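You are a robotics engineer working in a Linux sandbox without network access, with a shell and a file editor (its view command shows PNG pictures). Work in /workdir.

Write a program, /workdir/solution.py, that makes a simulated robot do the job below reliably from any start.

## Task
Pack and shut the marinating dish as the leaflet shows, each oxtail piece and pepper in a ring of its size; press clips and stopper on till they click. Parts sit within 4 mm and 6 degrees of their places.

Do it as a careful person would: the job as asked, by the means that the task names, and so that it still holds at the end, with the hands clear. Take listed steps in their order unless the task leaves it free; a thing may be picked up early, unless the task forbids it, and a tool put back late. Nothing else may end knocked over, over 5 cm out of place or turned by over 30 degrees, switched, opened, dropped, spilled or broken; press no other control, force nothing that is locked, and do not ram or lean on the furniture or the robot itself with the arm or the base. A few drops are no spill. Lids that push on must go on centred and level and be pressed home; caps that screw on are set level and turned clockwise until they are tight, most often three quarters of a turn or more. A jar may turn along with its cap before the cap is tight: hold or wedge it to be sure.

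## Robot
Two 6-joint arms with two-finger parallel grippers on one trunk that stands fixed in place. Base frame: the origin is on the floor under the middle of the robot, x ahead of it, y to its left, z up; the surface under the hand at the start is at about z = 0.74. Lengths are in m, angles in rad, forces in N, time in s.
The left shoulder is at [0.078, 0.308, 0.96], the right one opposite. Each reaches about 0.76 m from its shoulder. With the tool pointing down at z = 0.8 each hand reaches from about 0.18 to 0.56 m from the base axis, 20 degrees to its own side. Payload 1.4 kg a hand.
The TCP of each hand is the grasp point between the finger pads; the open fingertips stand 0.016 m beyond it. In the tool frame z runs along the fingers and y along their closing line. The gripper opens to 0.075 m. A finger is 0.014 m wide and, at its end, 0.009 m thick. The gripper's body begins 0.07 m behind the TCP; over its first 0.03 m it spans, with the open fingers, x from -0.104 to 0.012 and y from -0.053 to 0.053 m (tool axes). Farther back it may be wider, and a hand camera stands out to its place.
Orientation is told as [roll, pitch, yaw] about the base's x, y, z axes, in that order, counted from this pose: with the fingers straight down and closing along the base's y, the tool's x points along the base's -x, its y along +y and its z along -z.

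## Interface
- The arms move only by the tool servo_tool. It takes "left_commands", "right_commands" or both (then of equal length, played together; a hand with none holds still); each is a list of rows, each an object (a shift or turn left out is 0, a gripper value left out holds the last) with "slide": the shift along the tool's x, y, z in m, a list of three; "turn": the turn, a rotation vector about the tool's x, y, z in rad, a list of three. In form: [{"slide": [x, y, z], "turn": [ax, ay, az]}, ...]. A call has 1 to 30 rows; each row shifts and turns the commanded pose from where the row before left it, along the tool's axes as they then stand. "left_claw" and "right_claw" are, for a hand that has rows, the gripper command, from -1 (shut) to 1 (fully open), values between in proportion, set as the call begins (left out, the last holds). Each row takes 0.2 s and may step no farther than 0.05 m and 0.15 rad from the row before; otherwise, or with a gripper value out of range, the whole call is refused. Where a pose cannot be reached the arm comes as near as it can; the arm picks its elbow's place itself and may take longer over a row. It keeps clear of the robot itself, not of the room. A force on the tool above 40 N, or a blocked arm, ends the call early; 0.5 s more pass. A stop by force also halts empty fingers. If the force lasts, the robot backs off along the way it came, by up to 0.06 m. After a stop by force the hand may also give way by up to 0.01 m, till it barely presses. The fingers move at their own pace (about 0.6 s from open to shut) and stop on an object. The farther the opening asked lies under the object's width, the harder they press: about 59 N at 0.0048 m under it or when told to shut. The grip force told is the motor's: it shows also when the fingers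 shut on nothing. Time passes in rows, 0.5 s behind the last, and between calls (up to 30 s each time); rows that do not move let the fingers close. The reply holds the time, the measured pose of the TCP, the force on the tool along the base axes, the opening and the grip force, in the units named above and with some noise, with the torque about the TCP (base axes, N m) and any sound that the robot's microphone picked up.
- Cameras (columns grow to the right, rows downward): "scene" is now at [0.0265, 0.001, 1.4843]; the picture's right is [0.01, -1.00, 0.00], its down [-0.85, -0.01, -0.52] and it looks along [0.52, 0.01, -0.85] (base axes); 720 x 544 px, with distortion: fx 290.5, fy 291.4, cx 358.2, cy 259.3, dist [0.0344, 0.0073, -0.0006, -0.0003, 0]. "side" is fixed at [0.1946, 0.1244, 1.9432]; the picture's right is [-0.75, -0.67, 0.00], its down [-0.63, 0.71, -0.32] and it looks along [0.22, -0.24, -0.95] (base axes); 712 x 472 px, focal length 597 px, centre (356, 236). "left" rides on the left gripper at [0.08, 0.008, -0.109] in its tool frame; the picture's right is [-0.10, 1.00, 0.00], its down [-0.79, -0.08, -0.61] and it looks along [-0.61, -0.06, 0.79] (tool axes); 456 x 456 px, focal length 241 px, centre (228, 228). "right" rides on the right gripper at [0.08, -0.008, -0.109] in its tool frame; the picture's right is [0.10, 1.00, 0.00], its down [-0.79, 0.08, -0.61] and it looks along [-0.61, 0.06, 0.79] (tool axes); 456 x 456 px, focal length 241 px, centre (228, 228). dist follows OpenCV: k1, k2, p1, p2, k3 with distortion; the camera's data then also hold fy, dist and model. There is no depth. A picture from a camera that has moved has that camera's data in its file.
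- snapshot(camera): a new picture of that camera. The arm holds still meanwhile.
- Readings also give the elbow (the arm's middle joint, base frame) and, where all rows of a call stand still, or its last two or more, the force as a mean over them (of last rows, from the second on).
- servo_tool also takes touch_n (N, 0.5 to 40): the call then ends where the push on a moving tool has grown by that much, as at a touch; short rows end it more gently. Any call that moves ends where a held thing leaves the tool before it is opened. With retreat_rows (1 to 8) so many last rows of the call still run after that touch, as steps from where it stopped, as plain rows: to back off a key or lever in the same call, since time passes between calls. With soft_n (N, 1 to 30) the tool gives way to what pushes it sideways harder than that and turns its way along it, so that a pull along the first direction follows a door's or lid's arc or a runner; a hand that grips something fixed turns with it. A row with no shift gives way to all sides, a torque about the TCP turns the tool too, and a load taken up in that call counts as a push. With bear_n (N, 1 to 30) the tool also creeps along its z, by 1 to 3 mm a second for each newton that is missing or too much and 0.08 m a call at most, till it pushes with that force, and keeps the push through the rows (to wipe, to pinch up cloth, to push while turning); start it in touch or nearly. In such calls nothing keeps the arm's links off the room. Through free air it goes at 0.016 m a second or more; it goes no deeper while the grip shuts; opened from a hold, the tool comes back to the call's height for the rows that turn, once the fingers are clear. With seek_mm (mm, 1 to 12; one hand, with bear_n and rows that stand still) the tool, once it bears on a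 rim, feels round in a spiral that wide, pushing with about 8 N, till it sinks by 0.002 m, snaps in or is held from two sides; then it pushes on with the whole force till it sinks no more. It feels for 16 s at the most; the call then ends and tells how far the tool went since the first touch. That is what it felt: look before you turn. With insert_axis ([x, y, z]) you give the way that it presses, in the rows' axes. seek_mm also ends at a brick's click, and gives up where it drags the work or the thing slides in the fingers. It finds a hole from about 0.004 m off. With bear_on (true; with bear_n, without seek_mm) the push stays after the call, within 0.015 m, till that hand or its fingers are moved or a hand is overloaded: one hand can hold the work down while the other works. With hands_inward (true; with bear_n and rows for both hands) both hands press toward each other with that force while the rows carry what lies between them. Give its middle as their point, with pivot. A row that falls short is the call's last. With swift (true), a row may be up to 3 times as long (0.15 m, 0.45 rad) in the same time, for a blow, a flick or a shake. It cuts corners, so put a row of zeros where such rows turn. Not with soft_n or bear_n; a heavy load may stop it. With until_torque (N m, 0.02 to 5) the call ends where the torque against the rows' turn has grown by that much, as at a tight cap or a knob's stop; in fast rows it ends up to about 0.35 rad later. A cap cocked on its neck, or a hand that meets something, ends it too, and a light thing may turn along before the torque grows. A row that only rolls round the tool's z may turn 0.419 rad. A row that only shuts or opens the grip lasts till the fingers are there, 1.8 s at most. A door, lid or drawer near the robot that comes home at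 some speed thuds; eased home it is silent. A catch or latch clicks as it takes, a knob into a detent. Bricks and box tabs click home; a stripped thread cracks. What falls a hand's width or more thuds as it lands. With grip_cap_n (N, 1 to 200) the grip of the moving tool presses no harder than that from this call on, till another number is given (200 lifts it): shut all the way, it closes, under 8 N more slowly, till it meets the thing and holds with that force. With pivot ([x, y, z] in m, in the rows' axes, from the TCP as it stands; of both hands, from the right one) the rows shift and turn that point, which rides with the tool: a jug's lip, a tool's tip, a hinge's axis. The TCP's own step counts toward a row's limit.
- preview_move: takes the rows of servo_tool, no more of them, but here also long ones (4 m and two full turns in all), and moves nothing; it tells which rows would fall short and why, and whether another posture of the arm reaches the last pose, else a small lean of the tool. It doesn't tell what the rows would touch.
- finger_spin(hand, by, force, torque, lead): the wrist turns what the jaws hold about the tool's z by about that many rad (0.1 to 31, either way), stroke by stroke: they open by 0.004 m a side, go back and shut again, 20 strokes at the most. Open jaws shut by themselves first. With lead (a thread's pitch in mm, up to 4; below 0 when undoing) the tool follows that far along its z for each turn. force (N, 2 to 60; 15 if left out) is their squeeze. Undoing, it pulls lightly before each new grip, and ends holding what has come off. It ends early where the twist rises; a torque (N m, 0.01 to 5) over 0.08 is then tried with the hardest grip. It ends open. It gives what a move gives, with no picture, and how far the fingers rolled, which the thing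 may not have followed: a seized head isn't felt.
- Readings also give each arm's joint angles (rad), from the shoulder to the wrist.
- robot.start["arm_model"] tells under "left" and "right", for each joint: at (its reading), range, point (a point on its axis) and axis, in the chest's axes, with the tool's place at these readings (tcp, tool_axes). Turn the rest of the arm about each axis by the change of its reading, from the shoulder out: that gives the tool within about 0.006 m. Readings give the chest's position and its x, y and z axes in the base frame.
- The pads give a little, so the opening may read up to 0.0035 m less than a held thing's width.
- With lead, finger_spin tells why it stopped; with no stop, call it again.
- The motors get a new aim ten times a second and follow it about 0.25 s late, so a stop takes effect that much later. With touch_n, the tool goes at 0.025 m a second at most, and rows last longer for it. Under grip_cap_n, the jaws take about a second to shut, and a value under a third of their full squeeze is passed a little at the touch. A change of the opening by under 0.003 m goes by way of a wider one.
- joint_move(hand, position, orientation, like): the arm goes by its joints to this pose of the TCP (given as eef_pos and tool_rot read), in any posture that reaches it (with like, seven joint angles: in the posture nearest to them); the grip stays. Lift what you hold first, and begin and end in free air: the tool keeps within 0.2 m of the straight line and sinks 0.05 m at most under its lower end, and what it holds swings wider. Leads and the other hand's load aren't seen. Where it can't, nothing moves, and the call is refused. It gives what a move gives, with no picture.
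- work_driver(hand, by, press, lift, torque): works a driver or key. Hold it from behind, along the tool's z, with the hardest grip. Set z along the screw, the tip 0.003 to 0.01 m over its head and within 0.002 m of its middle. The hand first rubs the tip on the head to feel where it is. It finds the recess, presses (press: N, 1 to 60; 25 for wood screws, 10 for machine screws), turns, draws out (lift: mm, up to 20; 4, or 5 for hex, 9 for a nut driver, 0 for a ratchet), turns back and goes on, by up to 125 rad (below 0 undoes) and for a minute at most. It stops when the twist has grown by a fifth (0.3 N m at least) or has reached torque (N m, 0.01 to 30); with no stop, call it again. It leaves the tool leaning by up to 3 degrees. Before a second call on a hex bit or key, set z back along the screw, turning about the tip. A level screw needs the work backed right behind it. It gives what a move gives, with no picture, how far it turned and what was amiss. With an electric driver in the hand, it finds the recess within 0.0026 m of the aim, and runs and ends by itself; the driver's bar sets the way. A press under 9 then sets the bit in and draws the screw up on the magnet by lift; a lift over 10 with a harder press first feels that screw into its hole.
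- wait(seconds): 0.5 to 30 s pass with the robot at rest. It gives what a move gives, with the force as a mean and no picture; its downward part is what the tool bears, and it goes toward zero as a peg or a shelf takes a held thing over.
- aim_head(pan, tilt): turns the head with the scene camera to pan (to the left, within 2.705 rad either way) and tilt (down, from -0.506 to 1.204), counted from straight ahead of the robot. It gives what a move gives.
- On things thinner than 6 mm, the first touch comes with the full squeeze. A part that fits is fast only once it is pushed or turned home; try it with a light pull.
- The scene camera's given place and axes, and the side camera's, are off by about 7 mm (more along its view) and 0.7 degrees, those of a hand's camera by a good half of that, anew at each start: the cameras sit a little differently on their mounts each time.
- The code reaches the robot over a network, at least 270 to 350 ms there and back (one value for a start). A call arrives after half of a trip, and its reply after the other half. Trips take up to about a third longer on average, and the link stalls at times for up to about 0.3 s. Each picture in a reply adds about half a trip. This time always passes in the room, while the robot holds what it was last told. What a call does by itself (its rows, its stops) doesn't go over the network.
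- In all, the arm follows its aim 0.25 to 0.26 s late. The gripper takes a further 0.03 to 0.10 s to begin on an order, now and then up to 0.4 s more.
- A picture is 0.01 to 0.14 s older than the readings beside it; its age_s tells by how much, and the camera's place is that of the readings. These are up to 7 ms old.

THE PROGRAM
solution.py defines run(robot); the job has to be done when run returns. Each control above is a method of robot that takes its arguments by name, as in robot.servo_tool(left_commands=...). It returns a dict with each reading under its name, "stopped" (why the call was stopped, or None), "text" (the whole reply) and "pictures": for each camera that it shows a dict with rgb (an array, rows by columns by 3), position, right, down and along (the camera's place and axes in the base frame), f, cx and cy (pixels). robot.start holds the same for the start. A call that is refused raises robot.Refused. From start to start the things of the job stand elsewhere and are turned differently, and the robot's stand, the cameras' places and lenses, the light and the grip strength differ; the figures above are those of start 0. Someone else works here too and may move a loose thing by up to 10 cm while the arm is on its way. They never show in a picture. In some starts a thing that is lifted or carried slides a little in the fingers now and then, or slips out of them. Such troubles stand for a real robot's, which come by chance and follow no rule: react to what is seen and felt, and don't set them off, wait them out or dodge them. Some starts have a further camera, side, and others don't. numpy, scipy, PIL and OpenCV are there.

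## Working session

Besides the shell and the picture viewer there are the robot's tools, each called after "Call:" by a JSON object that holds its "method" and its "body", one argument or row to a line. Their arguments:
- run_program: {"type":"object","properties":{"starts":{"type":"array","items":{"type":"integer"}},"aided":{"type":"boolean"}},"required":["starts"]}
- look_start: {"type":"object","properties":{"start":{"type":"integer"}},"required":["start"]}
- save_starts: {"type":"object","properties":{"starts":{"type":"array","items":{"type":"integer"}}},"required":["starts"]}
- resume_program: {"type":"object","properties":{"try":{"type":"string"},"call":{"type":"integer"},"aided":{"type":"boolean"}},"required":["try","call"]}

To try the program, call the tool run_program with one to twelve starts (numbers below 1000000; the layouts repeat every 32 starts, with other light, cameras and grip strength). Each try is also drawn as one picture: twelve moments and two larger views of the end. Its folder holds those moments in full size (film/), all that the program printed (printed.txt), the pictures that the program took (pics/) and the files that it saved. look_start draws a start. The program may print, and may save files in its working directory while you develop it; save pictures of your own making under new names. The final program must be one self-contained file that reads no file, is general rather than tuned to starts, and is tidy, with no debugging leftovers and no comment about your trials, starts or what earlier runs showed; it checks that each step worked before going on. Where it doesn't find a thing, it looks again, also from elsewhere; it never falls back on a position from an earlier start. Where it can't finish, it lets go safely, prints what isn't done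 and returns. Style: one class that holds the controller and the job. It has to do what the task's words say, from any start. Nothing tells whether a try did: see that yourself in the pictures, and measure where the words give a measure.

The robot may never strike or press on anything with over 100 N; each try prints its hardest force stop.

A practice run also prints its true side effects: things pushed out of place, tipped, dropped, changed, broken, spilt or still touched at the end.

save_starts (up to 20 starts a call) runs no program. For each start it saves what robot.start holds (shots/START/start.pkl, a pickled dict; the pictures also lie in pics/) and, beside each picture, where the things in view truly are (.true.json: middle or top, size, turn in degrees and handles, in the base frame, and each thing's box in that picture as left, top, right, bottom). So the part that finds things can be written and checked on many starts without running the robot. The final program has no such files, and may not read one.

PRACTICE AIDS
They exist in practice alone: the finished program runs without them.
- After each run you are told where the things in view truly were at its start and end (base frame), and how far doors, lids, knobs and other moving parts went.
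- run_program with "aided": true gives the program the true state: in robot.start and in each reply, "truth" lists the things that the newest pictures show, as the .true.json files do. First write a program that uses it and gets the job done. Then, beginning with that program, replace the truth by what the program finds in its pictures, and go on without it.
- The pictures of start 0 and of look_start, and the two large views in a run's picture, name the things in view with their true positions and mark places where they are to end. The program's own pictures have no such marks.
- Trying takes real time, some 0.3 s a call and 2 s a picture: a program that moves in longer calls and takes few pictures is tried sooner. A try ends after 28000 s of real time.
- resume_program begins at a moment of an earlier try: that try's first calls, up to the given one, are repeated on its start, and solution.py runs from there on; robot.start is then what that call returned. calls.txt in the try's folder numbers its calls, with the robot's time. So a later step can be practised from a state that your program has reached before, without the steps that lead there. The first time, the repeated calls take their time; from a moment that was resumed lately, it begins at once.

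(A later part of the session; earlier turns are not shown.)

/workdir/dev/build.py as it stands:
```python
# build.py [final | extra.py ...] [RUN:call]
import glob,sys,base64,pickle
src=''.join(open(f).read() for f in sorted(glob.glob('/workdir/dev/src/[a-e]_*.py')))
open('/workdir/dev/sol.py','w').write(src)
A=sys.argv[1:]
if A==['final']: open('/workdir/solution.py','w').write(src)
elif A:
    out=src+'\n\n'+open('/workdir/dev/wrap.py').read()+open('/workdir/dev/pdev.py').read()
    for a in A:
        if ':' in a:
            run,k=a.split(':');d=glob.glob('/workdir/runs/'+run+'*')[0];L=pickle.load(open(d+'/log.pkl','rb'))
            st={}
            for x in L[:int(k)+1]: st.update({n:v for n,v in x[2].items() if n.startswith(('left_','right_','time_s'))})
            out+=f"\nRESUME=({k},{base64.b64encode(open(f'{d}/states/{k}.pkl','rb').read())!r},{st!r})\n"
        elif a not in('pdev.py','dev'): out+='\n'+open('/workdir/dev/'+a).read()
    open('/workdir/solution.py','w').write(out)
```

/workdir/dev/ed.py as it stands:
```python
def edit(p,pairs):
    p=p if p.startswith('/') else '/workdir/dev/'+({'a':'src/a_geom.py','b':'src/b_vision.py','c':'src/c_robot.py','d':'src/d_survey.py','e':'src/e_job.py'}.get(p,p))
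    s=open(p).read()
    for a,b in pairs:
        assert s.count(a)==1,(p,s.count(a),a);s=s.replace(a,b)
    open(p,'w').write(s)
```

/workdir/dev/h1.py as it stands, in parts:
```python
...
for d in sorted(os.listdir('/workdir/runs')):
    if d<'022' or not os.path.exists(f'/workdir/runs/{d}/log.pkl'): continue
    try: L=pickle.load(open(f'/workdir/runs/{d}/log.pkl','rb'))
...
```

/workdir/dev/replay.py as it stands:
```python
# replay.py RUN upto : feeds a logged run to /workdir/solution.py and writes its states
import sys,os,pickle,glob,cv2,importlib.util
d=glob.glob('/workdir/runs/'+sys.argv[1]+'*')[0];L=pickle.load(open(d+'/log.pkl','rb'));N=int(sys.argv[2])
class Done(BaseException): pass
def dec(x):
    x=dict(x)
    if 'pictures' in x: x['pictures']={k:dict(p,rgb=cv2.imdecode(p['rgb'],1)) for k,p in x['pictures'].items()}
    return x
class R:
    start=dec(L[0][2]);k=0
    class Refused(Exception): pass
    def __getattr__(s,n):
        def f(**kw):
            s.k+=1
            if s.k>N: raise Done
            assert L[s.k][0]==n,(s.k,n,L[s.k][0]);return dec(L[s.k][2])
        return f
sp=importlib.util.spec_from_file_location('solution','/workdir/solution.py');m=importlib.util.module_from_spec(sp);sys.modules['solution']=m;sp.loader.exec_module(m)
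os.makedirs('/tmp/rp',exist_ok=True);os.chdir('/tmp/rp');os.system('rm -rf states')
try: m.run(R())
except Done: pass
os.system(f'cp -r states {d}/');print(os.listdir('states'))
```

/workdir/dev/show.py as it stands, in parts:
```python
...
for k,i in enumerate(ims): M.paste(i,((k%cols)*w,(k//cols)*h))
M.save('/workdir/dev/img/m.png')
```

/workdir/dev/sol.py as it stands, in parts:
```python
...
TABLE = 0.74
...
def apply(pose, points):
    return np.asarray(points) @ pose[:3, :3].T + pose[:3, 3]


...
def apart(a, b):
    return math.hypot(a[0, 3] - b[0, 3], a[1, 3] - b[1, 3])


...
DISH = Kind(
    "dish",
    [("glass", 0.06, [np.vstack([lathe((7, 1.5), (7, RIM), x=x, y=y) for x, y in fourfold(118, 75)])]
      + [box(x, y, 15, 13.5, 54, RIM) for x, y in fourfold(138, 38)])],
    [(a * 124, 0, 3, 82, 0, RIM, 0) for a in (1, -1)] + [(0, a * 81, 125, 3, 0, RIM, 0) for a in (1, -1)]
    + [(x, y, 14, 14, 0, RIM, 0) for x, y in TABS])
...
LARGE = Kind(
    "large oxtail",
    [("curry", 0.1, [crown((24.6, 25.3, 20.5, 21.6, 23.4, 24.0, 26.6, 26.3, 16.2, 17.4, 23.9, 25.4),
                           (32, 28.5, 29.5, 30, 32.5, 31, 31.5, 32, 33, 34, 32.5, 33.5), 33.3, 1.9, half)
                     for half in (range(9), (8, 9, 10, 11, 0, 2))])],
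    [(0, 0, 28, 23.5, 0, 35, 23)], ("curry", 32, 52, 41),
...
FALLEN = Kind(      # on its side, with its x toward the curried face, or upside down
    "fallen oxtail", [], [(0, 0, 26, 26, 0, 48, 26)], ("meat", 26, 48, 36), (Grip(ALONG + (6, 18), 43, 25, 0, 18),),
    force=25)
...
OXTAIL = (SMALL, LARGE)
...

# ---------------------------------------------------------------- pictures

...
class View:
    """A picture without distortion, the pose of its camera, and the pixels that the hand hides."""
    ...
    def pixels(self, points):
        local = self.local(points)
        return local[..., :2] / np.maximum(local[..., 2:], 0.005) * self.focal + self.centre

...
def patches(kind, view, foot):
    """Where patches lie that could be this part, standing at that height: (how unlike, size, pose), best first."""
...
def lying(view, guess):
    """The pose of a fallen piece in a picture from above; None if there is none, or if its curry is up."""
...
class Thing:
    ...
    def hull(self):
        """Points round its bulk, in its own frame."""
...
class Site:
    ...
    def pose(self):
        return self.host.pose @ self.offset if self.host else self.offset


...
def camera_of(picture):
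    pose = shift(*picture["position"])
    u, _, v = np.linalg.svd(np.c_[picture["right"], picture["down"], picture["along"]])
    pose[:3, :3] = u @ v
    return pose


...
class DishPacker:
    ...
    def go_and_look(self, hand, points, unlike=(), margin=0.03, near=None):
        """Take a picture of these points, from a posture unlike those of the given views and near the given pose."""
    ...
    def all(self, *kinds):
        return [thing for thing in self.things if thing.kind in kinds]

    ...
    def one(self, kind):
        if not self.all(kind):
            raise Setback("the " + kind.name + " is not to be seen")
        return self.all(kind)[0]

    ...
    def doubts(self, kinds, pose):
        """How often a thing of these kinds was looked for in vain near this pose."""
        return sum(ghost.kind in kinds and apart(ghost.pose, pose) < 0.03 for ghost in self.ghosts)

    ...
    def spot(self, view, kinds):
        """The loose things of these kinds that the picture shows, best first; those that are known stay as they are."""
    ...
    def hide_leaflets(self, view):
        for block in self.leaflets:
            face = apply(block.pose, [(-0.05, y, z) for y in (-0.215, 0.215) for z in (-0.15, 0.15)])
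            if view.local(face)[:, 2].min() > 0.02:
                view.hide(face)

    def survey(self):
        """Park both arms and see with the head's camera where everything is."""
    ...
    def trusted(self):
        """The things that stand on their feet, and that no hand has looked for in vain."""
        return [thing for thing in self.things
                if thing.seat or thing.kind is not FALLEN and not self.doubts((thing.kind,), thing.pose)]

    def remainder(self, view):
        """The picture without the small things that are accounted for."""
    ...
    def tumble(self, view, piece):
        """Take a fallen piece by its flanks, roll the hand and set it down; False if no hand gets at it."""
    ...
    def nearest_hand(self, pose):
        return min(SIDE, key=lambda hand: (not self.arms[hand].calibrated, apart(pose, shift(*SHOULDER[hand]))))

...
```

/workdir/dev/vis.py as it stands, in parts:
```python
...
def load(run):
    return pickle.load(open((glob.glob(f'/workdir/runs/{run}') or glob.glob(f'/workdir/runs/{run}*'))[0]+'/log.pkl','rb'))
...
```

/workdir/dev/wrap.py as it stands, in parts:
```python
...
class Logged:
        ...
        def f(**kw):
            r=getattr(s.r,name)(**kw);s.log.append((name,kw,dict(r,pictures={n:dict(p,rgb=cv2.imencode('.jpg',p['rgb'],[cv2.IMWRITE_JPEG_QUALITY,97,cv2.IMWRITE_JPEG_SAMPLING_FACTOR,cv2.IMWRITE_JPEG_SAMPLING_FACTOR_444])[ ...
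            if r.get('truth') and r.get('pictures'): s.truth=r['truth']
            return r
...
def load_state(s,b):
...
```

```bash
cd /workdir/runs; for s in 169 133; do echo == $s; awk '/STATE/{p=1} p' 055_start$s/notes.txt | grep -E "PLAN|SETBACK|TUMBLE|survey|CONFIRM|locate small" | head -24 | cut -c1-200; done; cd ../dev; cat > /tmp/t4.py <<'E'
exec(open('sol.py').read());exec(open('wrap.py').read())
import pickle,os
class S(DishPacker):
    def __init__(s): pass
tiles=[]
for r,k0 in (('169',205),('133',157)):
    d='/workdir/runs/055_start'+r;L=pickle.load(open(d+'/log.pkl','rb'))
    ks=sorted(int(f[:-4]) for f in os.listdir(d+'/states'));ks=[k for k in ks if k>=k0]
    n=0
    for k in ks:
        j=next((j for j in range(k,min(k+3,len(L))) if 'scene' in (L[j][2].get('pictures') or {})),None)
        if j is None or n>3: continue
        n+=1
        p=L[j][2]['pictures']['scene'];v=View(dict(p,rgb=cv2.imdecode(p['rgb'],1)),camera_of(p))
        s=S();load_state(s,open(d+f'/states/{k}.pkl','rb').read());s.hide_leaflets(v)
        w=s.remainder(v);print(r,k,j,'ox',[(t.kind.name[0],t.pose[:2,3].round(3).tolist(),s.doubts((t.kind,),t.pose)) for t in s.all(*OXTAIL)],'\n  ghosts',[(g.kind.name[:2],g.pose[:2,3].round(3).tolist()) for g in s.ghosts],'\n  patches',[(round(u,2),round(z,3),p[:2,3].round(3).tolist()) for u,z,p in patches(FALLEN,w,TABLE)][:4])
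        t=[t for t in L[j][2]['truth'] if 'oxtail' in t['name'] and t['tilt']>20][0];c=v.pixels(np.array(t['centre']))
        im=v.rgb.copy();im[w.hidden>0]//=2
        tiles.append(cv2.resize(cv2.getRectSubPix(im,(70,70),tuple(c)),(280,280),interpolation=cv2.INTER_CUBIC)[...,::-1])
cv2.imwrite('img/m.png',np.hstack([tiles[i] for i in (0,3,4,7)]))
E
PYTHONPATH=.:$PYTHONPATH python /tmp/t4.py
```

```text
== 169
205 561s SETBACK dev topple
206 561s survey 17 dish[-19.9 -9.5 -0.0 0.3] lid[-19.1 -11.4 -0.0 0.2] larg[-12.4 -6.5 0.0 171.1] larg[-14.8 -6.7 -0.0 -9.1] larg[-12.8 -6.3 -0.0 -10.9] smal[-13.9 -6.5 -0.0 170.0] WRONGSIZE larg smal
208 569s PLAN small oxtail [255.9 430.8 740.0] left seat [400.4 -80.0 753.0] cost 4.6 w43 face 195 tilt 16 spin 75   cpu 0.4
211 582s    locate small oxtail  sup 0.75 c0.63 seen 0.98 h0 moved [-0.7 -1.9 -0.1 -0.0 -0.0 153.7] err[-15.8 -6.1 -0.1 -2.3]
254 692s    locate small oxtail  sup 0.70 c0.72 seen 0.99 h0 moved [-3.9 -2.1 0.0 -0.0 0.0 10.9] err[-15.7 -9.5 5.0 10.5]
269 732s    locate small oxtail  sup 0.79 c0.73 seen 0.99 h0 moved [-2.4 -2.6 -0.0 0.0 0.0 7.4] err[-18.0 -9.4 2.9 -1.1]
286 778s    locate small oxtail  sup 0.85 c0.73 seen 0.99 h0 moved [0.1 -1.4 -0.0 0.0 -0.0 0.8] err[-18.4 -9.3 3.0 -0.3]
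286 778s  CONFIRM small oxtail True TRUE[0.6 -1.0 0.0 24.1] tilt 0 EST[0.6 -1.3 0.0]
289 791s    locate small oxtail  sup 1.00 c0.80 seen 0.97 h0 moved [0.2 -2.1 0.0 0.0 -0.0 -1.3] err[-18.5 -10.3 -0.5 -1.5]
289 791s PLAN small oxtail [323.1 302.5 744.0] left seat [313.0 -74.9 753.0] cost 3.4 w43 face 135 tilt 16 spin 135   cpu 0.1
292 804s PLAN small oxtail [301.2 155.7 744.0] left seat [313.0 -74.9 753.0] cost 3.9 w43 face 165 tilt 16 spin 105   cpu 0.2
294 808s PLAN small oxtail [362.6 425.5 740.0] left seat [313.0 -74.9 753.0] cost 3.5 w43 face 240 tilt 16 spin 30   cpu 0.1
298 818s survey 17 dish[-17.9 -9.3 -0.0 0.2] lid[-19.1 -11.4 -0.0 0.2] larg[-16.6 -5.2 0.0 -3.7] larg[-17.4 -7.2 -0.0 3.4] larg[-17.9 -8.5 -0.0 -1.7] larg[-17.6 -6.9 -0.0 -2.8] smal clip[-15.1 -0.4 0.
298 818s PLAN small oxtail [355.7 -772.1 740.0] right REST [292.0 -436.0 740.0] cost 5.4 w43 face 15 tilt -15 spin 225   cpu 2.3
300 825s    locate small oxtail NONE sup 0.00 c0.13 seen 0.64 h0 moved [25.3 -25.0 0.0 0.0 0.0 170.0] 
302 828s    locate small oxtail  sup 0.48 c0.46 seen 0.76 h0 moved [-21.4 42.3 -0.0 -0.0 -0.0 164.6] 
304 833s survey 17 dish[-17.9 -9.3 -0.0 0.2] lid[-19.1 -11.4 -0.0 0.2] larg[-16.6 -5.2 0.0 -3.7] larg[-17.4 -7.2 -0.0 3.4] larg[-17.9 -8.5 -0.0 -1.7] larg[-17.6 -6.9 -0.0 -2.8] smal clip[-17.0 -7.6 0.
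304 833s PLAN small oxtail [371.7 -816.7 740.0] right REST [292.0 -436.0 740.0] cost 7.5 w43 face 315 tilt 30 spin 105   cpu 2.5
310 851s SETBACK the small oxtail is not where it was seen
313 860s survey 17 dish[-17.9 -9.3 -0.0 0.2] lid[-19.1 -11.4 -0.0 0.2] larg[-16.6 -5.2 0.0 -3.7] larg[-17.4 -7.2 -0.0 3.4] larg[-17.9 -8.5 -0.0 -1.7] larg[-17.6 -6.9 -0.0 -2.8] smal clip[-17.0 -7.6 0.
314 860s survey 17 dish[-17.9 -9.3 -0.0 0.2] lid[-19.1 -11.4 -0.0 0.2] larg[-16.6 -5.2 0.0 -3.7] larg[-17.4 -7.2 -0.0 3.4] larg[-17.9 -8.5 -0.0 -1.7] larg[-17.6 -6.9 -0.0 -2.8] smal clip[-15.1 -0.4 0.
314 860s PLAN small oxtail [355.7 -772.0 740.0] right REST [292.0 -436.0 740.0] cost 5.4 w43 face 15 tilt -15 spin 225   cpu 3.0
316 870s    locate small oxtail  sup 0.47 c0.41 seen 0.88 h0 moved [-23.7 31.2 -0.0 -0.0 0.0 85.7] 
318 876s survey 17 dish[-17.9 -9.3 -0.0 0.2] lid[-19.1 -11.4 -0.0 0.2] larg[-16.6 -5.2 0.0 -3.7] larg[-17.4 -7.2 -0.0 3.4] larg[-17.9 -8.5 -0.0 -1.7] larg[-17.6 -6.9 -0.0 -2.8] smal clip[-17.0 -7.6 0.
== 133
157 432s SETBACK dev topple
158 432s survey 16 dish[8.7 -2.0 0.0 -0.1] lid[6.9 -2.5 -0.0 -0.7] larg[11.9 2.1 0.0 167.7] larg[5.5 -1.1 0.0 171.3] larg[8.5 -0.6 0.0 -6.4] smal[7.2 0.4 0.0 171.6] WRONGSIZE smal[11.7 -0.7 0.0 15.7] 
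162 445s survey 16 dish[11.2 -0.5 0.0 0.1] lid[6.9 -2.5 -0.0 -0.7] larg[11.9 2.1 0.0 167.7] larg[5.5 -1.1 0.0 171.3] larg[8.5 -0.6 0.0 -6.4] smal[7.2 0.4 0.0 171.6] WRONGSIZE smal[11.7 -0.7 0.0 15.7] 
163 445s survey 16 dish[11.2 -0.5 0.0 0.1] lid[6.9 -2.5 -0.0 -0.7] larg[11.9 2.1 0.0 167.7] larg[5.5 -1.1 0.0 171.3] larg[8.5 -0.6 0.0 -6.4] smal[7.2 0.4 0.0 171.6] WRONGSIZE smal[11.7 -0.7 0.0 15.7] 
184 502s PLAN small oxtail [505.7 -81.7 740.0] right seat [410.4 -100.5 753.0] cost 3.6 w43 face 180 tilt 8 spin 90   cpu 0.3
187 514s    locate small oxtail  sup 0.73 c0.59 seen 0.98 h0 moved [1.1 2.3 -0.0 -0.0 0.0 -25.6] err[11.7 -1.9 -0.0 -3.1]
211 568s    locate small oxtail  sup 0.87 c0.73 seen 0.99 h0 moved [0.9 0.2 0.1 -0.0 -0.0 -1.7] err[10.2 -1.4 0.6 -3.1]
211 568s  CONFIRM small oxtail True TRUE[1.9 -0.2 0.0 6.0] tilt 0 EST[0.9 0.2 0.0]
213 573s    locate small oxtail  sup 0.90 c0.78 seen 0.97 h0 moved [0.7 -0.1 -0.0 0.0 -0.0 -1.2] err[11.7 -0.3 -0.7 -4.2]
213 573s PLAN small oxtail [473.1 275.9 740.0] left seat [322.4 -101.1 753.0] cost 3.5 w43 face 150 tilt 16 spin 120   cpu 0.1
216 584s    locate small oxtail NONE sup 0.19 c0.15 seen 0.99 h0 moved [6.6 -0.8 0.0 -0.0 0.0 152.6] err[-6.4 -27.6 4.0 78.9]
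218 588s    locate small oxtail NONE sup 0.21 c0.15 seen 0.98 h0 moved [6.5 2.7 0.0 0.0 0.0 -107.3] err[-5.2 -30.8 4.0 179.0]
220 593s    locate small oxtail NONE sup 0.12 c0.14 seen 0.99 h0 moved [-4.6 6.9 0.0 0.0 -0.0 -37.0] err[6.7 -31.1 4.0 -110.6]
220 593s SETBACK the small oxtail is not where it was seen
223 603s survey 16 dish[11.2 -0.5 0.0 0.1] lid[6.9 -2.5 -0.0 -0.7] larg[11.9 2.1 0.0 167.7] larg[5.5 -1.1 0.0 171.3] larg[8.5 -0.6 0.0 -6.4] smal[7.2 0.4 0.0 171.6] WRONGSIZE clip[12.3 -1.4 0.0 1.6] c
224 603s survey 16 dish[11.2 -0.5 0.0 0.1] lid[6.9 -2.5 -0.0 -0.7] larg[11.9 2.1 0.0 167.7] larg[5.5 -1.1 0.0 171.3] larg[8.5 -0.6 0.0 -6.4] smal[7.2 0.4 0.0 171.6] WRONGSIZE clip[12.3 -1.4 0.0 1.6] c
225 603s survey 16 dish[11.2 -0.5 0.0 0.1] lid[6.9 -2.5 -0.0 -0.7] larg[11.9 2.1 0.0 167.7] larg[5.5 -1.1 0.0 171.3] larg[8.5 -0.6 0.0 -6.4] smal[7.2 0.4 0.0 171.6] WRONGSIZE clip[12.3 -1.4 0.0 1.6] c
246 662s PLAN small oxtail [473.6 276.6 740.0] left seat [322.4 -101.1 753.0] cost 3.5 w43 face 150 tilt 16 spin 120   cpu 0.1
248 665s    locate small oxtail NONE sup 0.15 c0.15 seen 0.98 h0 moved [7.7 2.1 0.0 -0.0 0.0 -35.7] err[-5.8 -30.3 4.0 -107.0]
250 668s    locate small oxtail NONE sup 0.17 c0.16 seen 0.99 h0 moved [-1.8 2.0 0.1 -0.0 -0.0 116.4] err[3.1 -26.6 4.1 45.1]
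252 674s    locate small oxtail NONE sup 0.15 c0.12 seen 0.99 h0 moved [0.8 6.2 -0.0 0.0 -0.0 -44.9] err[2.2 -31.5 4.0 -116.2]
252 674s SETBACK the small oxtail is not where it was seen
255 683s survey 16 dish[11.2 -0.5 0.0 0.1] lid[6.9 -2.5 -0.0 -0.7] larg[11.9 2.1 0.0 167.7] larg[5.5 -1.1 0.0 171.3] larg[8.5 -0.6 0.0 -6.4] smal[7.2 0.4 0.0 171.6] WRONGSIZE clip[12.3 -1.4 0.0 1.6] c
256 683s survey 16 dish[11.2 -0.5 0.0 0.1] lid[6.9 -2.5 -0.0 -0.7] larg[11.9 2.1 0.0 167.7] larg[5.5 -1.1 0.0 171.3] larg[8.5 -0.6 0.0 -6.4] smal[7.2 0.4 0.0 171.6] WRONGSIZE clip[12.3 -1.4 0.0 1.6] c
169 206 206 ox [('l', [0.363, 0.425], 0), ('l', [0.366, 0.23], 0), ('l', [0.301, 0.156], 0), ('s', [0.323, 0.303], 0), ('l', [0.356, -0.772], 0), ('s', [0.256, 0.431], 0)] 
  ghosts [('fa', [0.457, 0.557])] 
  patches [(np.float64(0.1), 0.044, [0.489, 0.297]), (np.float64(0.21), 0.045, [0.457, 0.557]), (np.float64(0.39), 0.042, [0.965, 0.86]), (np.float64(0.39), 0.032, [0.739, -0.888])]
169 296 298 ox [('l', [0.358, 0.427], 0), ('l', [0.364, 0.23], 0), ('l', [0.296, 0.154], 0), ('l', [0.319, 0.302], 0), ('s', [0.356, -0.772], 0), ('s', [0.401, -0.083], 0)] 
  ghosts [('fa', [0.457, 0.557])] 
  patches [(np.float64(0.09), 0.044, [0.489, 0.297]), (np.float64(0.21), 0.045, [0.457, 0.557]), (np.float64(0.39), 0.041, [0.965, 0.861]), (np.float64(0.4), 0.031, [0.739, -0.888])]
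169 302 304 ox [('s', [0.401, -0.083], 0), ('l', [0.358, 0.427], 0), ('l', [0.364, 0.23], 0), ('l', [0.296, 0.154], 0), ('l', [0.319, 0.302], 0), ('s', [0.372, -0.817], 0)] 
  ghosts [('fa', [0.457, 0.557])] 
  patches [(np.float64(0.1), 0.045, [0.488, 0.297]), (np.float64(0.21), 0.045, [0.457, 0.557]), (np.float64(0.38), 0.041, [0.965, 0.861]), (np.float64(0.39), 0.032, [0.739, -0.889])]
169 313 313 ox [('s', [0.401, -0.083], 0), ('l', [0.358, 0.427], 0), ('l', [0.364, 0.23], 0), ('l', [0.296, 0.154], 0), ('l', [0.319, 0.302], 0), ('s', [0.356, -0.772], 0)] 
  ghosts [('fa', [0.457, 0.557]), ('la', [0.355, -0.808])] 
  patches [(np.float64(0.1), 0.044, [0.489, 0.297]), (np.float64(0.22), 0.045, [0.457, 0.557]), (np.float64(0.39), 0.041, [0.965, 0.861]), (np.float64(0.39), 0.031, [0.739, -0.888])]
133 158 158 ox [('l', [0.395, 0.368], 0), ('l', [0.282, 0.174], 0), ('l', [0.295, 0.274], 0), ('s', [0.361, 0.275], 0), ('s', [0.506, -0.082], 0)] 
  ghosts [('fa', [0.433, 0.52])] 
  patches [(np.float64(0.23), 0.046, [0.433, 0.52]), (np.float64(0.5), 0.03, [0.594, -0.874]), (np.float64(0.62), 0.027, [0.49, 0.309]), (np.float64(0.9), 0.04, [0.141, 0.55])]
133 223 223 ox [('s', [0.409, -0.101], 0), ('l', [0.395, 0.368], 0), ('l', [0.282, 0.174], 0), ('l', [0.295, 0.274], 0), ('s', [0.361, 0.275], 0)] 
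  ghosts [('fa', [0.433, 0.52]), ('sm', [0.473, 0.276])] 
  patches [(np.float64(0.22), 0.047, [0.433, 0.52]), (np.float64(0.5), 0.03, [0.594, -0.874]), (np.float64(0.58), 0.028, [0.49, 0.309]), (np.float64(0.91), 0.042, [0.142, 0.552])]
133 255 255 ox [('s', [0.409, -0.101], 0), ('l', [0.395, 0.368], 0), ('l', [0.282, 0.174], 0), ('l', [0.295, 0.274], 0), ('s', [0.361, 0.275], 0)] 
  ghosts [('fa', [0.433, 0.52]), ('sm', [0.473, 0.276]), ('sm', [0.474, 0.277])] 
  patches [(np.float64(0.23), 0.047, [0.432, 0.52]), (np.float64(0.46), 0.031, [0.594, -0.874]), (np.float64(0.63), 0.027, [0.49, 0.308]), (np.float64(0.8), 0.045, [0.14, 0.553])]
133 287 287 ox [('s', [0.409, -0.101], 0), ('l', [0.395, 0.368], 0), ('l', [0.282, 0.174], 0), ('l', [0.295, 0.274], 0), ('s', [0.361, 0.275], 0)] 
  ghosts [('fa', [0.433, 0.52]), ('sm', [0.473, 0.276]), ('sm', [0.474, 0.277]), ('sm', [0.473, 0.276])] 
  patches [(np.float64(0.21), 0.046, [0.433, 0.521]), (np.float64(0.49), 0.03, [0.594, -0.874]), (np.float64(0.65), 0.026, [0.49, 0.309]), (np.float64(0.93), 0.042, [0.142, 0.553])]
```

View /workdir/dev/img/m.png

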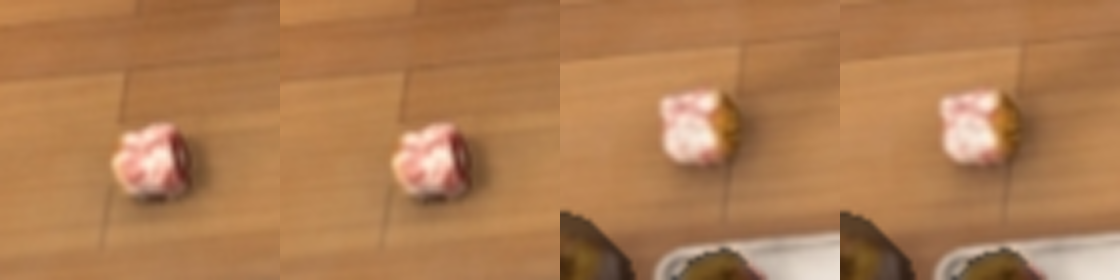

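```bash
cd /workdir/dev; cat > /tmp/e1.py <<'E'
from ed import edit
edit('b',[('''    cells = cv2.morphologyEx(cells, cv2.MORPH_CLOSE, np.ones((3, 3)))
''','''    cells = cv2.morphologyEx(cells, cv2.MORPH_CLOSE, np.ones((7, 7) if colour == "meat" else (3, 3)))
''')])
edit('d',[('''            if kinds == OXTAIL:
                unlike''','''            if kind in (LARGE, FALLEN):
                unlike'''),
('''        if first:       # what looks like raw meat before a hand has touched anything is not a fallen piece
            self.ghosts += self.spot(self.remainder(view), (FALLEN,))
''','''        if first:       # what else looks like oxtail before a hand has touched anything is to be doubted later on
            rest = self.remainder(view)
            self.ghosts += self.spot(rest, OXTAIL) + 2 * self.spot(rest, (FALLEN,))
''')])
edit('e',[('''            if not self.doubts((FALLEN,), piece.pose):
                close_up = self.go_and_look(self.nearest_hand(piece.pose), apply(piece.pose, piece.hull()))
                if (pose := lying(self.remainder(close_up), piece.pose)) is not None:
                    piece.pose, trusted = pose, self.trusted()
                    self.things = [t for t in self.things if t in trusted or apart(t.pose, pose) > 0.04] + [piece]
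                    return self.tumble(view, piece)
                self.ghosts.append(piece)
''','''            if self.doubts((FALLEN,), piece.pose) < 2 and apart(piece.pose, self.one(DISH).pose) < 0.62:
                self.ghosts.append(piece)
                close_up = self.go_and_look(self.nearest_hand(piece.pose), apply(piece.pose, piece.hull()))
                if (pose := lying(self.remainder(close_up), piece.pose)) is not None:
                    self.ghosts.pop().pose = pose
                    self.things = [t for t in self.things if t.kind not in OXTAIL or t in self.trusted()] + [piece]
                    return self.tumble(view, piece)
''')])
E
PYTHONPATH=.:$PYTHONPATH python /tmp/e1.py; python build.py; sed -i 's/round(u,2)/float(round(u,2))/' /tmp/t4.py; PYTHONPATH=.:$PYTHONPATH python /tmp/t4.py | grep patches | cut -c1-200; ls ../shots | wc -l; cat t30.py | head -30; grep -n "class Thing" -B2 -A12 src/*.py
```

```text
  patches [(0.1, 0.044, [0.489, 0.297]), (0.21, 0.045, [0.457, 0.557]), (0.38, 0.032, [0.739, -0.889]), (0.39, 0.042, [0.965, 0.86])]
  patches [(0.09, 0.044, [0.489, 0.297]), (0.21, 0.045, [0.457, 0.557]), (0.37, 0.032, [0.74, -0.889]), (0.39, 0.041, [0.965, 0.861])]
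  patches [(0.1, 0.045, [0.488, 0.297]), (0.21, 0.045, [0.457, 0.557]), (0.38, 0.041, [0.965, 0.861]), (0.38, 0.032, [0.739, -0.889])]
  patches [(0.1, 0.044, [0.489, 0.297]), (0.22, 0.045, [0.457, 0.557]), (0.39, 0.041, [0.965, 0.861]), (0.39, 0.031, [0.739, -0.888])]
  patches [(0.23, 0.047, [0.432, 0.52]), (0.48, 0.032, [0.594, -0.876]), (0.62, 0.027, [0.49, 0.309]), (0.79, 0.025, [0.186, 0.507])]
  patches [(0.12, 0.04, [0.188, 0.51]), (0.22, 0.047, [0.433, 0.52]), (0.47, 0.032, [0.594, -0.876]), (0.58, 0.028, [0.49, 0.309])]
  patches [(0.23, 0.047, [0.432, 0.52]), (0.42, 0.033, [0.595, -0.876]), (0.63, 0.027, [0.49, 0.308]), (0.77, 0.045, [0.139, 0.553])]
  patches [(0.21, 0.046, [0.433, 0.521]), (0.46, 0.032, [0.594, -0.877]), (0.49, 0.029, [0.184, 0.508]), (0.65, 0.026, [0.49, 0.309])]
32
from dv import *
obs=[];tab=[]
for run in ('022_start11','021_start11','020_start11','019_start11','019_start20','019_start9'):
    V=views(run);last=-9
    for k,v in V.items():
        K=[a for a,b in v.items]
        if K[:2]==[CLIP,LID] or K==[CLIP,LID,CLIP]:
            if k-last>12 and lean(v.items[0][1])<.05: obs.append([v.items[0][1],[v]])
            last=k
        elif K[:1]==[CLIP] and abs(v.items[0][1][2,3]-TABLE)<.003: tab.append([v.items[0][1],[v]])
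    del V
print(len(obs),len(tab))
def model(g): return [("blue",0.2,[box(0,0,g[0],g[1],g[2],g[3])]+[box(a*(g[0]-g[4]),0,g[4],g[1],g[5],g[3]) for a in (1,-1)])]
for O in (obs,tab,obs+tab):
    O=[[o[0].copy(),o[1]] for o in O]
    g=shape_fit(model,[18.5,8,18,23,1.5,0],np.array([1,1,3,.3,1,.5]),O,(4,3,2,2),(.01,.01,3e-4,1e-4,1e-4,.05))
save(grid([draw(o[1][0],[(replace(CLIP,layers=model(g)),o[0])],4,(o[1][0].pixels(o[0][:3,3]),52)) for o in O[::max(1,len(O)//12)][:12]],4))
src/c_robot.py-4-
src/c_robot.py-5-@dataclass(eq=False)
src/c_robot.py:6:class Thing:
src/c_robot.py-7-    kind: Kind
src/c_robot.py-8-    pose: np.ndarray
src/c_robot.py-9-    size: float = 0.0               # of its patch, as long as a hand's camera has not told its kind
src/c_robot.py-10-    seat: "Site" = None             # where it is in the dish, once it is there
src/c_robot.py-11-    tries: int = 0                  # how often it was put there
src/c_robot.py-12-
src/c_robot.py-13-    def blocks(self):
src/c_robot.py-14-        return [Block(self.pose @ shift(x * MM, y * MM, (low + high) / 2 * MM),
src/c_robot.py-15-                      np.array([half_x, half_y, (high - low) / 2]) * MM, corner * MM)
src/c_robot.py-16-                for x, y, half_x, half_y, low, high, corner in self.kind.bulk]
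src/c_robot.py-17-
src/c_robot.py-18-    def distance(self, pose):
```

```bash
cd /workdir/dev; cat > /tmp/e1.py <<'E'
from ed import edit
edit('b',[('''np.ones((7, 7) if colour == "meat" else (3, 3)))''','''np.ones((3, 3)))''')])
edit('d',[('''            self.ghosts += self.spot(rest, OXTAIL) + 2 * self.spot(rest, (FALLEN,))
''','''            self.ghosts += [t for t in self.spot(rest, OXTAIL) + 2 * self.spot(rest, (FALLEN,)) if t not in self.things]
''')])
edit('e',[('''                    self.ghosts.pop().pose = pose
''','''                    self.ghosts.remove(piece)
                    piece.pose = pose
''')])
E
PYTHONPATH=.:$PYTHONPATH python /tmp/e1.py; python build.py; grep -n "^PATIENCE" sol.py; cat > /tmp/t5.py <<'E'
exec(open('sol.py').read())
import pickle,glob,time
def dec(x):
    x=dict(x)
    if 'pictures' in x: x['pictures']={k:dict(p,rgb=cv2.imdecode(p['rgb'],1)) for k,p in x['pictures'].items()}
    return x
for d in sorted(glob.glob('/workdir/runs/050*')+glob.glob('/workdir/runs/049*')+glob.glob('/workdir/runs/054*')):
    L=pickle.load(open(d+'/log.pkl','rb'))
    class R:
        start=dec(L[0][2]);k=0
        class Refused(Exception): pass
        def __getattr__(s,n):
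            def f(**kw):
                s.k+=1
                assert L[s.k][0]==n,(s.k,n,L[s.k][0]);return dec(L[s.k][2])
            return f
    try:
        s=DishPacker(R());t=time.process_time();s.survey()
    except AssertionError as e: print(d,e);continue
    print(d[-12:],'%.1f'%(time.process_time()-t),len(s.all(*OXTAIL)),len(s.trusted())-len(s.things),[(g.kind.name[:2],*(g.pose[:2,3]*100).round().astype(int).tolist()) for g in dict.fromkeys(s.ghosts)])
E
PYTHONPATH=.:$PYTHONPATH python /tmp/t5.py 2>&1 | cut -c1-200
```

```text
727:PATIENCE = 18       # setbacks without progress before the job is given up; other such moves count by half
Traceback (most recent call last):
  File "/tmp/t5.py", line 18, in <module>
    s=DishPacker(R());t=time.process_time();s.survey()
  File "<string>", line 767, in __init__
KeyError: 'left'
```

```bash
cd /workdir/dev; sed -i "s/except AssertionError as e/except (AssertionError,KeyError) as e/; s/049\*/048*/" /tmp/t5.py; PYTHONPATH=.:$PYTHONPATH python /tmp/t5.py 2>&1 | cut -c1-200
```

```text
048_start108 5.0 6 0 [('la', 36, 55), ('fa', 36, 35), ('fa', 13, 56)]
048_start140 4.1 6 0 [('la', 39, 56), ('fa', 14, -52), ('fa', 38, 35)]
050_start133 4.8 6 0 [('fa', 43, 52), ('fa', 14, 56)]
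050_start134 3.8 6 0 [('la', 42, 52), ('la', 43, 57), ('fa', 19, 23), ('fa', 43, 37), ('fa', 14, 53)]
050_start140 3.5 6 0 [('la', 39, 56), ('fa', 38, 35)]
050_start148 4.0 6 0 [('fa', 43, 53), ('fa', 18, 52)]
050_start152 3.5 6 0 [('fa', 42, 51)]
050_start153 2.9 6 0 [('fa', 19, -55), ('fa', 42, 39)]
050_start154 3.0 6 0 [('fa', 14, 54)]
050_start155 3.2 6 0 []
050_start156 2.7 6 0 [('fa', 21, 11), ('fa', 14, -57), ('fa', 47, 43)]
050_start157 3.5 6 0 [('fa', 42, 51)]
050_start158 4.1 6 0 [('fa', 12, -50), ('fa', 36, 49)]
050_start172 3.6 6 0 [('la', 35, 56), ('fa', 36, 35)]
054_start133 4.2 6 0 [('fa', 43, 52), ('fa', 14, 56)]
054_start161 5.0 6 0 [('fa', 22, -30), ('fa', 20, -25), ('fa', 20, -12), ('fa', 12, -54), ('fa', 47, 41), ('fa', 20, 33), ('fa', 21, 39), ('fa', 16, 52)]
054_start167 4.3 6 0 [('fa', 28, 10), ('fa', 52, 42), ('fa', 27, 53), ('fa', 18, 53), ('fa', 13, 54)]
054_start169 4.8 6 0 [('la', 36, -77), ('la', 26, -77), ('fa', 21, -20), ('fa', 12, -55), ('fa', 46, 56)]
054_start170 5.1 6 0 [('la', 48, 56), ('la', 47, 51), ('fa', 24, -42), ('fa', 47, 36)]
054_start171 4.6 6 0 [('fa', 42, 50), ('fa', 18, 50)]
054_start173 5.0 6 0 [('fa', 41, 40), ('fa', 13, 53)]
054_start174 4.0 6 0 [('la', 41, 57), ('fa', 41, 42)]
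054_start175 4.2 6 0 [('fa', 27, -22), ('fa', 27, -29), ('fa', 27, -10), ('fa', 24, 27), ('fa', 14, -55), ('fa', 52, 47), ('fa', 14, -64), ('fa', 19, 36), ('fa', 17, -74), ('fa', 13, 53)]
054_start176 4.0 6 0 [('fa', 44, 50)]
```

```bash
cd /workdir/dev; python build.py p24.py; rm -rf src_v14; cp -r src src_v14; python replay.py 054_start161 4 2>&1 | tail -2
```

```text
['4.pkl']
```

Call:
{"method": "run_program", "body": {
  "starts": [169,133,173,175,177],
  "aided": true
}}

```text
start 169: the program ran to its end; ended at 1505 s after 530 calls; force stops 1, the hardest at 40 N; side effects: none; picture: runs/056_start169/film.png
truly, at the start (base frame, m): marinating dish middle [0.375, -0.069, 0.77], turned -94.0 degrees; marinating rack middle [0.556, 0.326, 0.761], turned -75.0 degrees; large curried oxtail piece middle [0.337, 0.309, 0.761], turned -100.0 degrees; large curried oxtail piece middle [0.381, 0.237, 0.761], turned -3.0 degrees; large curried oxtail piece middle [0.314, 0.162, 0.761], turned 64.0 degrees; large curried oxtail piece middle [0.375, 0.432, 0.757], turned -126.0 degrees; small curried oxtail piece middle [0.269, 0.44, 0.757], turned -162.0 degrees; small curried oxtail piece middle [0.381, 0.162, 0.761], turned -3.0 degrees; scotch bonnet pepper middle [0.596, -0.048, 0.756], turned -72.0 degrees; scotch bonnet pepper middle [0.573, 0.135, 0.756], turned -151.0 degrees; marinating lid middle [0.453, -0.333, 0.757], turned 1.0 degrees; lid clip middle [0.507, -0.059, 0.751], turned 47.0 degrees; lid clip middle [0.494, 0.139, 0.751], turned 21.0 degrees; lid clip middle [0.517, -0.184, 0.751], turned -171.0 degrees; lid clip middle [0.563, -0.132, 0.751], turned -131.0 degrees; vent stopper middle [0.587, -0.189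, 0.752], turned -149.0 degrees
truly, at the end (base frame, m): marinating dish middle [0.375, -0.068, 0.77], turned -94.0 degrees; marinating rack middle [0.374, -0.067, 0.767], turned -93.0 degrees; large curried oxtail piece middle [0.417, 0.006, 0.77], turned 126.0 degrees; large curried oxtail piece middle [0.343, 0.009, 0.77], turned -113.0 degrees; large curried oxtail piece middle [0.409, -0.148, 0.77], turned -115.0 degrees; large curried oxtail piece middle [0.332, -0.142, 0.77], turned -11.0 degrees; small curried oxtail piece middle [0.332, -0.064, 0.77], turned 90.0 degrees; small curried oxtail piece middle [0.419, -0.072, 0.77], turned 63.0 degrees; scotch bonnet pepper middle [0.374, -0.103, 0.769], turned -126.0 degrees; scotch bonnet pepper middle [0.377, -0.031, 0.769], turned -124.0 degrees; marinating lid middle [0.457, -0.331, 0.757], turned 2.0 degrees; lid clip middle [0.507, -0.059, 0.751], turned 47.0 degrees; lid clip middle [0.494, 0.139, 0.751], turned 21.0 degrees; lid clip middle [0.517, -0.184, 0.751], turned -171.0 degrees; lid clip middle [0.563, -0.132, 0.751], turned -131.0 degrees; vent stopper middle [0.587, -0.189, 0.752], turned -149.0 degrees
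Setback: the left hand was stopped on its way
Setback: dev topple
Setback: the small oxtail is not where it was seen
Setback: the left hand met something on its way down
Setback: the right hand met something on its way down
Setback: dev topple
Not done: 1 x lid, 4 x clip, 1 x stopper

start 133: the program ran to its end; ended at 1601 s after 571 calls; force stops 0; side effects: none; picture: runs/056_start133/film.png
truly, at the start (base frame, m): marinating dish middle [0.355, -0.1, 0.77], turned -90.0 degrees; marinating rack middle [0.503, 0.197, 0.761], turned -93.0 degrees; large curried oxtail piece middle [0.354, 0.275, 0.761], turned -70.0 degrees; large curried oxtail piece middle [0.276, 0.175, 0.761], turned -38.0 degrees; large curried oxtail piece middle [0.383, 0.366, 0.757], turned 171.0 degrees; large curried oxtail piece middle [0.286, 0.275, 0.761], turned 131.0 degrees; small curried oxtail piece middle [0.494, -0.081, 0.757], turned 49.0 degrees; small curried oxtail piece middle [0.354, 0.124, 0.761], turned -3.0 degrees; scotch bonnet pepper middle [0.505, 0.041, 0.756], turned -99.0 degrees; scotch bonnet pepper middle [0.228, -0.044, 0.756], turned -82.0 degrees; marinating lid middle [0.384, -0.44, 0.757], turned 35.0 degrees; lid clip middle [0.229, -0.192, 0.751], turned 42.0 degrees; lid clip middle [0.492, -0.239, 0.751], turned 48.0 degrees; lid clip middle [0.507, -0.163, 0.751], turned -37.0 degrees; lid clip middle [0.486, -0.006, 0.751], turned 92.0 degrees; vent stopper middle [0.567, -0.075, 0.752], turned -46.0 degrees
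truly, at the end (base frame, m): marinating dish middle [0.355, -0.1, 0.77], turned -90.0 degrees; marinating rack middle [0.356, -0.101, 0.767], turned -90.0 degrees; large curried oxtail piece middle [0.394, -0.024, 0.77], turned 141.0 degrees; large curried oxtail piece middle [0.393, -0.177, 0.77], turned 107.0 degrees; large curried oxtail piece middle [0.318, -0.175, 0.77], turned 169.0 degrees; large curried oxtail piece middle [0.316, -0.023, 0.77], turned -134.0 degrees; small curried oxtail piece middle [0.401, -0.1, 0.77], turned 73.0 degrees; small curried oxtail piece middle [0.311, -0.101, 0.77], turned 82.0 degrees; scotch bonnet pepper middle [0.355, -0.063, 0.769], turned -126.0 degrees; scotch bonnet pepper middle [0.356, -0.137, 0.769], turned 138.0 degrees; marinating lid middle [0.384, -0.44, 0.757], turned 35.0 degrees; lid clip middle [0.229, -0.192, 0.751], turned 42.0 degrees; lid clip middle [0.492, -0.239, 0.751], turned 48.0 degrees; lid clip middle [0.507, -0.163, 0.751], turned -37.0 degrees; lid clip middle [0.486, -0.006, 0.751], turned 92.0 degrees; vent stopper middle [0.567, -0.075, 0.752], turned -46.0 degrees
Setback: dev topple
Setback: dev topple
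Setback: the large oxtail does not go down
Not done: 1 x lid, 4 x clip, 1 x stopper

start 173: the program ran to its end; ended at 1567 s after 570 calls; force stops 0; side effects: none; picture: runs/056_start173/film.png
truly, at the start (base frame, m): marinating dish middle [0.354, -0.221, 0.77], turned -91.0 degrees; marinating rack middle [0.507, 0.127, 0.761], turned -91.0 degrees; large curried oxtail piece middle [0.298, 0.285, 0.757], turned -85.0 degrees; large curried oxtail piece middle [0.354, 0.082, 0.761], turned -1.0 degrees; large curried oxtail piece middle [0.289, 0.005, 0.761], turned 66.0 degrees; large curried oxtail piece middle [0.339, 0.158, 0.761], turned -85.0 degrees; small curried oxtail piece middle [0.423, 0.29, 0.757], turned 159.0 degrees; small curried oxtail piece middle [0.357, 0.006, 0.761], turned -1.0 degrees; scotch bonnet pepper middle [0.491, -0.236, 0.756], turned -56.0 degrees; scotch bonnet pepper middle [0.504, -0.064, 0.756], turned -133.0 degrees; marinating lid middle [0.339, -0.573, 0.757], turned 9.0 degrees; lid clip middle [0.563, -0.201, 0.751], turned -9.0 degrees; lid clip middle [0.439, -0.423, 0.751], turned 16.0 degrees; lid clip middle [0.237, -0.121, 0.751], turned -15.0 degrees; lid clip middle [0.529, -0.385, 0.751], turned 148.0 degrees; vent stopper middle [0.557, -0.105, 0.752], turned 165.0 degrees
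truly, at the end (base frame, m): marinating dish middle [0.355, -0.221, 0.77], turned -91.0 degrees; marinating rack middle [0.354, -0.222, 0.767], turned 88.0 degrees; large curried oxtail piece middle [0.298, 0.285, 0.757], turned -85.0 degrees; large curried oxtail piece middle [0.354, 0.082, 0.761], turned -1.0 degrees; large curried oxtail piece middle [0.394, -0.148, 0.77], turned 34.0 degrees; large curried oxtail piece middle [0.471, 0.297, 0.761], turned 57.0 degrees; small curried oxtail piece middle [0.31, -0.22, 0.77], turned 102.0 degrees; small curried oxtail piece middle [0.397, -0.223, 0.77], turned -71.0 degrees; scotch bonnet pepper middle [0.354, -0.259, 0.769], turned -64.0 degrees; scotch bonnet pepper middle [0.355, -0.184, 0.769], turned -167.0 degrees; marinating lid middle [0.298, -0.555, 0.757], turned 3.0 degrees; lid clip middle [0.563, -0.201, 0.751], turned -9.0 degrees; lid clip middle [0.439, -0.423, 0.751], turned 16.0 degrees; lid clip middle [0.237, -0.121, 0.751], turned -15.0 degrees; lid clip middle [0.529, -0.385, 0.751], turned 148.0 degrees; vent stopper middle [0.557, -0.105, 0.752], turned 165.0 degrees
Setback: dev topple
Setback: dev topple
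Setback: the fingers have not got the fallen oxtail
Setback: the fingers have not got the fallen oxtail
Setback: the right hand met something on its way down
Setback: the fingers have not got the fallen oxtail
Setback: the fingers have not got the fallen oxtail
Setback: the fingers have not got the fallen oxtail
Setback: the fingers have not got the fallen oxtail
Setback: the fingers have not got the fallen oxtail
Setback: the fingers have not got the fallen oxtail
Setback: the fingers have not got the fallen oxtail
Setback: the fingers have not got the fallen oxtail
Setback: the fingers have not got the fallen oxtail
Setback: the fingers have not got the fallen oxtail
Setback: the fingers have not got the fallen oxtail
Setback: the fingers have not got the fallen oxtail
Setback: the fingers have not got the fallen oxtail
Setback: the fingers have not got the fallen oxtail
Not done: 3 x large oxtail, 1 x lid, 4 x clip, 1 x stopper

start 175: the program ran to its end; ended at 1751 s after 640 calls; force stops 0; side effects: none; picture: runs/056_start175/film.png
truly, at the start (base frame, m): marinating dish middle [0.465, -0.14, 0.77], turned -90.0 degrees; marinating rack middle [0.597, 0.159, 0.761], turned -89.0 degrees; large curried oxtail piece middle [0.44, 0.225, 0.761], turned -71.0 degrees; large curried oxtail piece middle [0.439, 0.15, 0.761], turned -4.0 degrees; large curried oxtail piece middle [0.371, 0.076, 0.761], turned 63.0 degrees; large curried oxtail piece middle [0.373, 0.226, 0.761], turned 130.0 degrees; small curried oxtail piece middle [0.431, 0.338, 0.757], turned -56.0 degrees; small curried oxtail piece middle [0.439, 0.074, 0.761], turned -4.0 degrees; scotch bonnet pepper middle [0.606, -0.01, 0.756], turned -174.0 degrees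; scotch bonnet pepper middle [0.644, -0.143, 0.756], turned 125.0 degrees; marinating lid middle [0.498, -0.536, 0.757], turned -154.0 degrees; lid clip middle [0.63, -0.312, 0.751], turned -57.0 degrees; lid clip middle [0.559, -0.337, 0.751], turned 139.0 degrees; lid clip middle [0.333, -0.044, 0.751], turned 57.0 degrees; lid clip middle [0.645, -0.211, 0.751], turned -18.0 degrees; vent stopper middle [0.585, -0.242, 0.752], turned 104.0 degrees
truly, at the end (base frame, m): marinating dish middle [0.465, -0.14, 0.77], turned -90.0 degrees; marinating rack middle [0.464, -0.14, 0.767], turned -90.0 degrees; large curried oxtail piece middle [0.503, -0.065, 0.77], turned -73.0 degrees; large curried oxtail piece middle [0.428, -0.064, 0.77], turned 5.0 degrees; large curried oxtail piece middle [0.427, -0.216, 0.77], turned -49.0 degrees; large curried oxtail piece middle [0.502, -0.217, 0.77], turned -166.0 degrees; small curried oxtail piece middle [0.509, -0.139, 0.77], turned 47.0 degrees; small curried oxtail piece middle [0.42, -0.141, 0.77], turned 165.0 degrees; scotch bonnet pepper middle [0.465, -0.176, 0.769], turned -149.0 degrees; scotch bonnet pepper middle [0.464, -0.104, 0.769], turned 13.0 degrees; marinating lid middle [0.498, -0.536, 0.757], turned -154.0 degrees; lid clip middle [0.63, -0.312, 0.751], turned -57.0 degrees; lid clip middle [0.559, -0.337, 0.751], turned 139.0 degrees; lid clip middle [0.333, -0.044, 0.751], turned 57.0 degrees; lid clip middle [0.645, -0.211, 0.751], turned -18.0 degrees; vent stopper middle [0.585, -0.242, 0.752], turned 104.0 degrees
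Setback: dev topple
Setback: dev topple
Setback: the large oxtail is not where it was seen
Not done: 1 x lid, 4 x clip, 1 x stopper

start 177: the program ran to its end; ended at 2191 s after 760 calls; force stops 0; side effects: none; picture: runs/056_start177/film.png
truly, at the start (base frame, m): marinating dish middle [0.459, -0.173, 0.77], turned -89.0 degrees; marinating rack middle [0.629, 0.218, 0.761], turned 79.0 degrees; large curried oxtail piece middle [0.449, 0.198, 0.761], turned -71.0 degrees; large curried oxtail piece middle [0.448, 0.122, 0.761], turned -4.0 degrees; large curried oxtail piece middle [0.38, 0.049, 0.761], turned 63.0 degrees; large curried oxtail piece middle [0.413, 0.295, 0.757], turned 7.0 degrees; small curried oxtail piece middle [0.319, 0.182, 0.757], turned -16.0 degrees; small curried oxtail piece middle [0.447, 0.047, 0.761], turned -4.0 degrees; scotch bonnet pepper middle [0.594, -0.063, 0.756], turned -100.0 degrees; scotch bonnet pepper middle [0.605, -0.182, 0.756], turned 170.0 degrees; marinating lid middle [0.49, -0.49, 0.757], turned -167.0 degrees; lid clip middle [0.344, -0.116, 0.751], turned -6.0 degrees; lid clip middle [0.634, -0.255, 0.751], turned 121.0 degrees; lid clip middle [0.637, -0.325, 0.751], turned -81.0 degrees; lid clip middle [0.575, -0.267, 0.751], turned 171.0 degrees; vent stopper middle [0.606, 0.01, 0.752], turned 72.0 degrees
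truly, at the end (base frame, m): marinating dish middle [0.46, -0.173, 0.77], turned -89.0 degrees; marinating rack middle [0.46, -0.172, 0.767], turned 92.0 degrees; large curried oxtail piece middle [0.496, -0.097, 0.77], turned -143.0 degrees; large curried oxtail piece middle [0.42, -0.098, 0.77], turned -100.0 degrees; large curried oxtail piece middle [0.424, -0.25, 0.77], turned -27.0 degrees; large curried oxtail piece middle [0.498, -0.247, 0.77], turned 20.0 degrees; small curried oxtail piece middle [0.505, -0.172, 0.77], turned 5.0 degrees; small curried oxtail piece middle [0.416, -0.174, 0.77], turned -55.0 degrees; scotch bonnet pepper middle [0.462, -0.209, 0.769], turned -55.0 degrees; scotch bonnet pepper middle [0.461, -0.137, 0.769], turned 38.0 degrees; marinating lid middle [0.49, -0.49, 0.757], turned -167.0 degrees; lid clip middle [0.344, -0.116, 0.751], turned -6.0 degrees; lid clip middle [0.634, -0.255, 0.751], turned 121.0 degrees; lid clip middle [0.637, -0.325, 0.751], turned -81.0 degrees; lid clip middle [0.575, -0.267, 0.751], turned 171.0 degrees; vent stopper middle [0.606, 0.01, 0.752], turned 72.0 degrees
Setback: dev topple
Setback: the small oxtail is not where it was seen
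Setback: the fingers have not got the fallen oxtail
Setback: the fingers have not got the fallen oxtail
Setback: the fingers have not got the fallen oxtail
Setback: the fingers have not got the fallen oxtail
Setback: the fingers have not got the fallen oxtail
Setback: the right hand met something on its way down
Setback: the fingers have not got the fallen oxtail
Setback: the fingers have not got the fallen oxtail
Setback: the fingers have not got the fallen oxtail
Setback: dev topple
Not done: 1 x lid, 4 x clip, 1 x stopper
```

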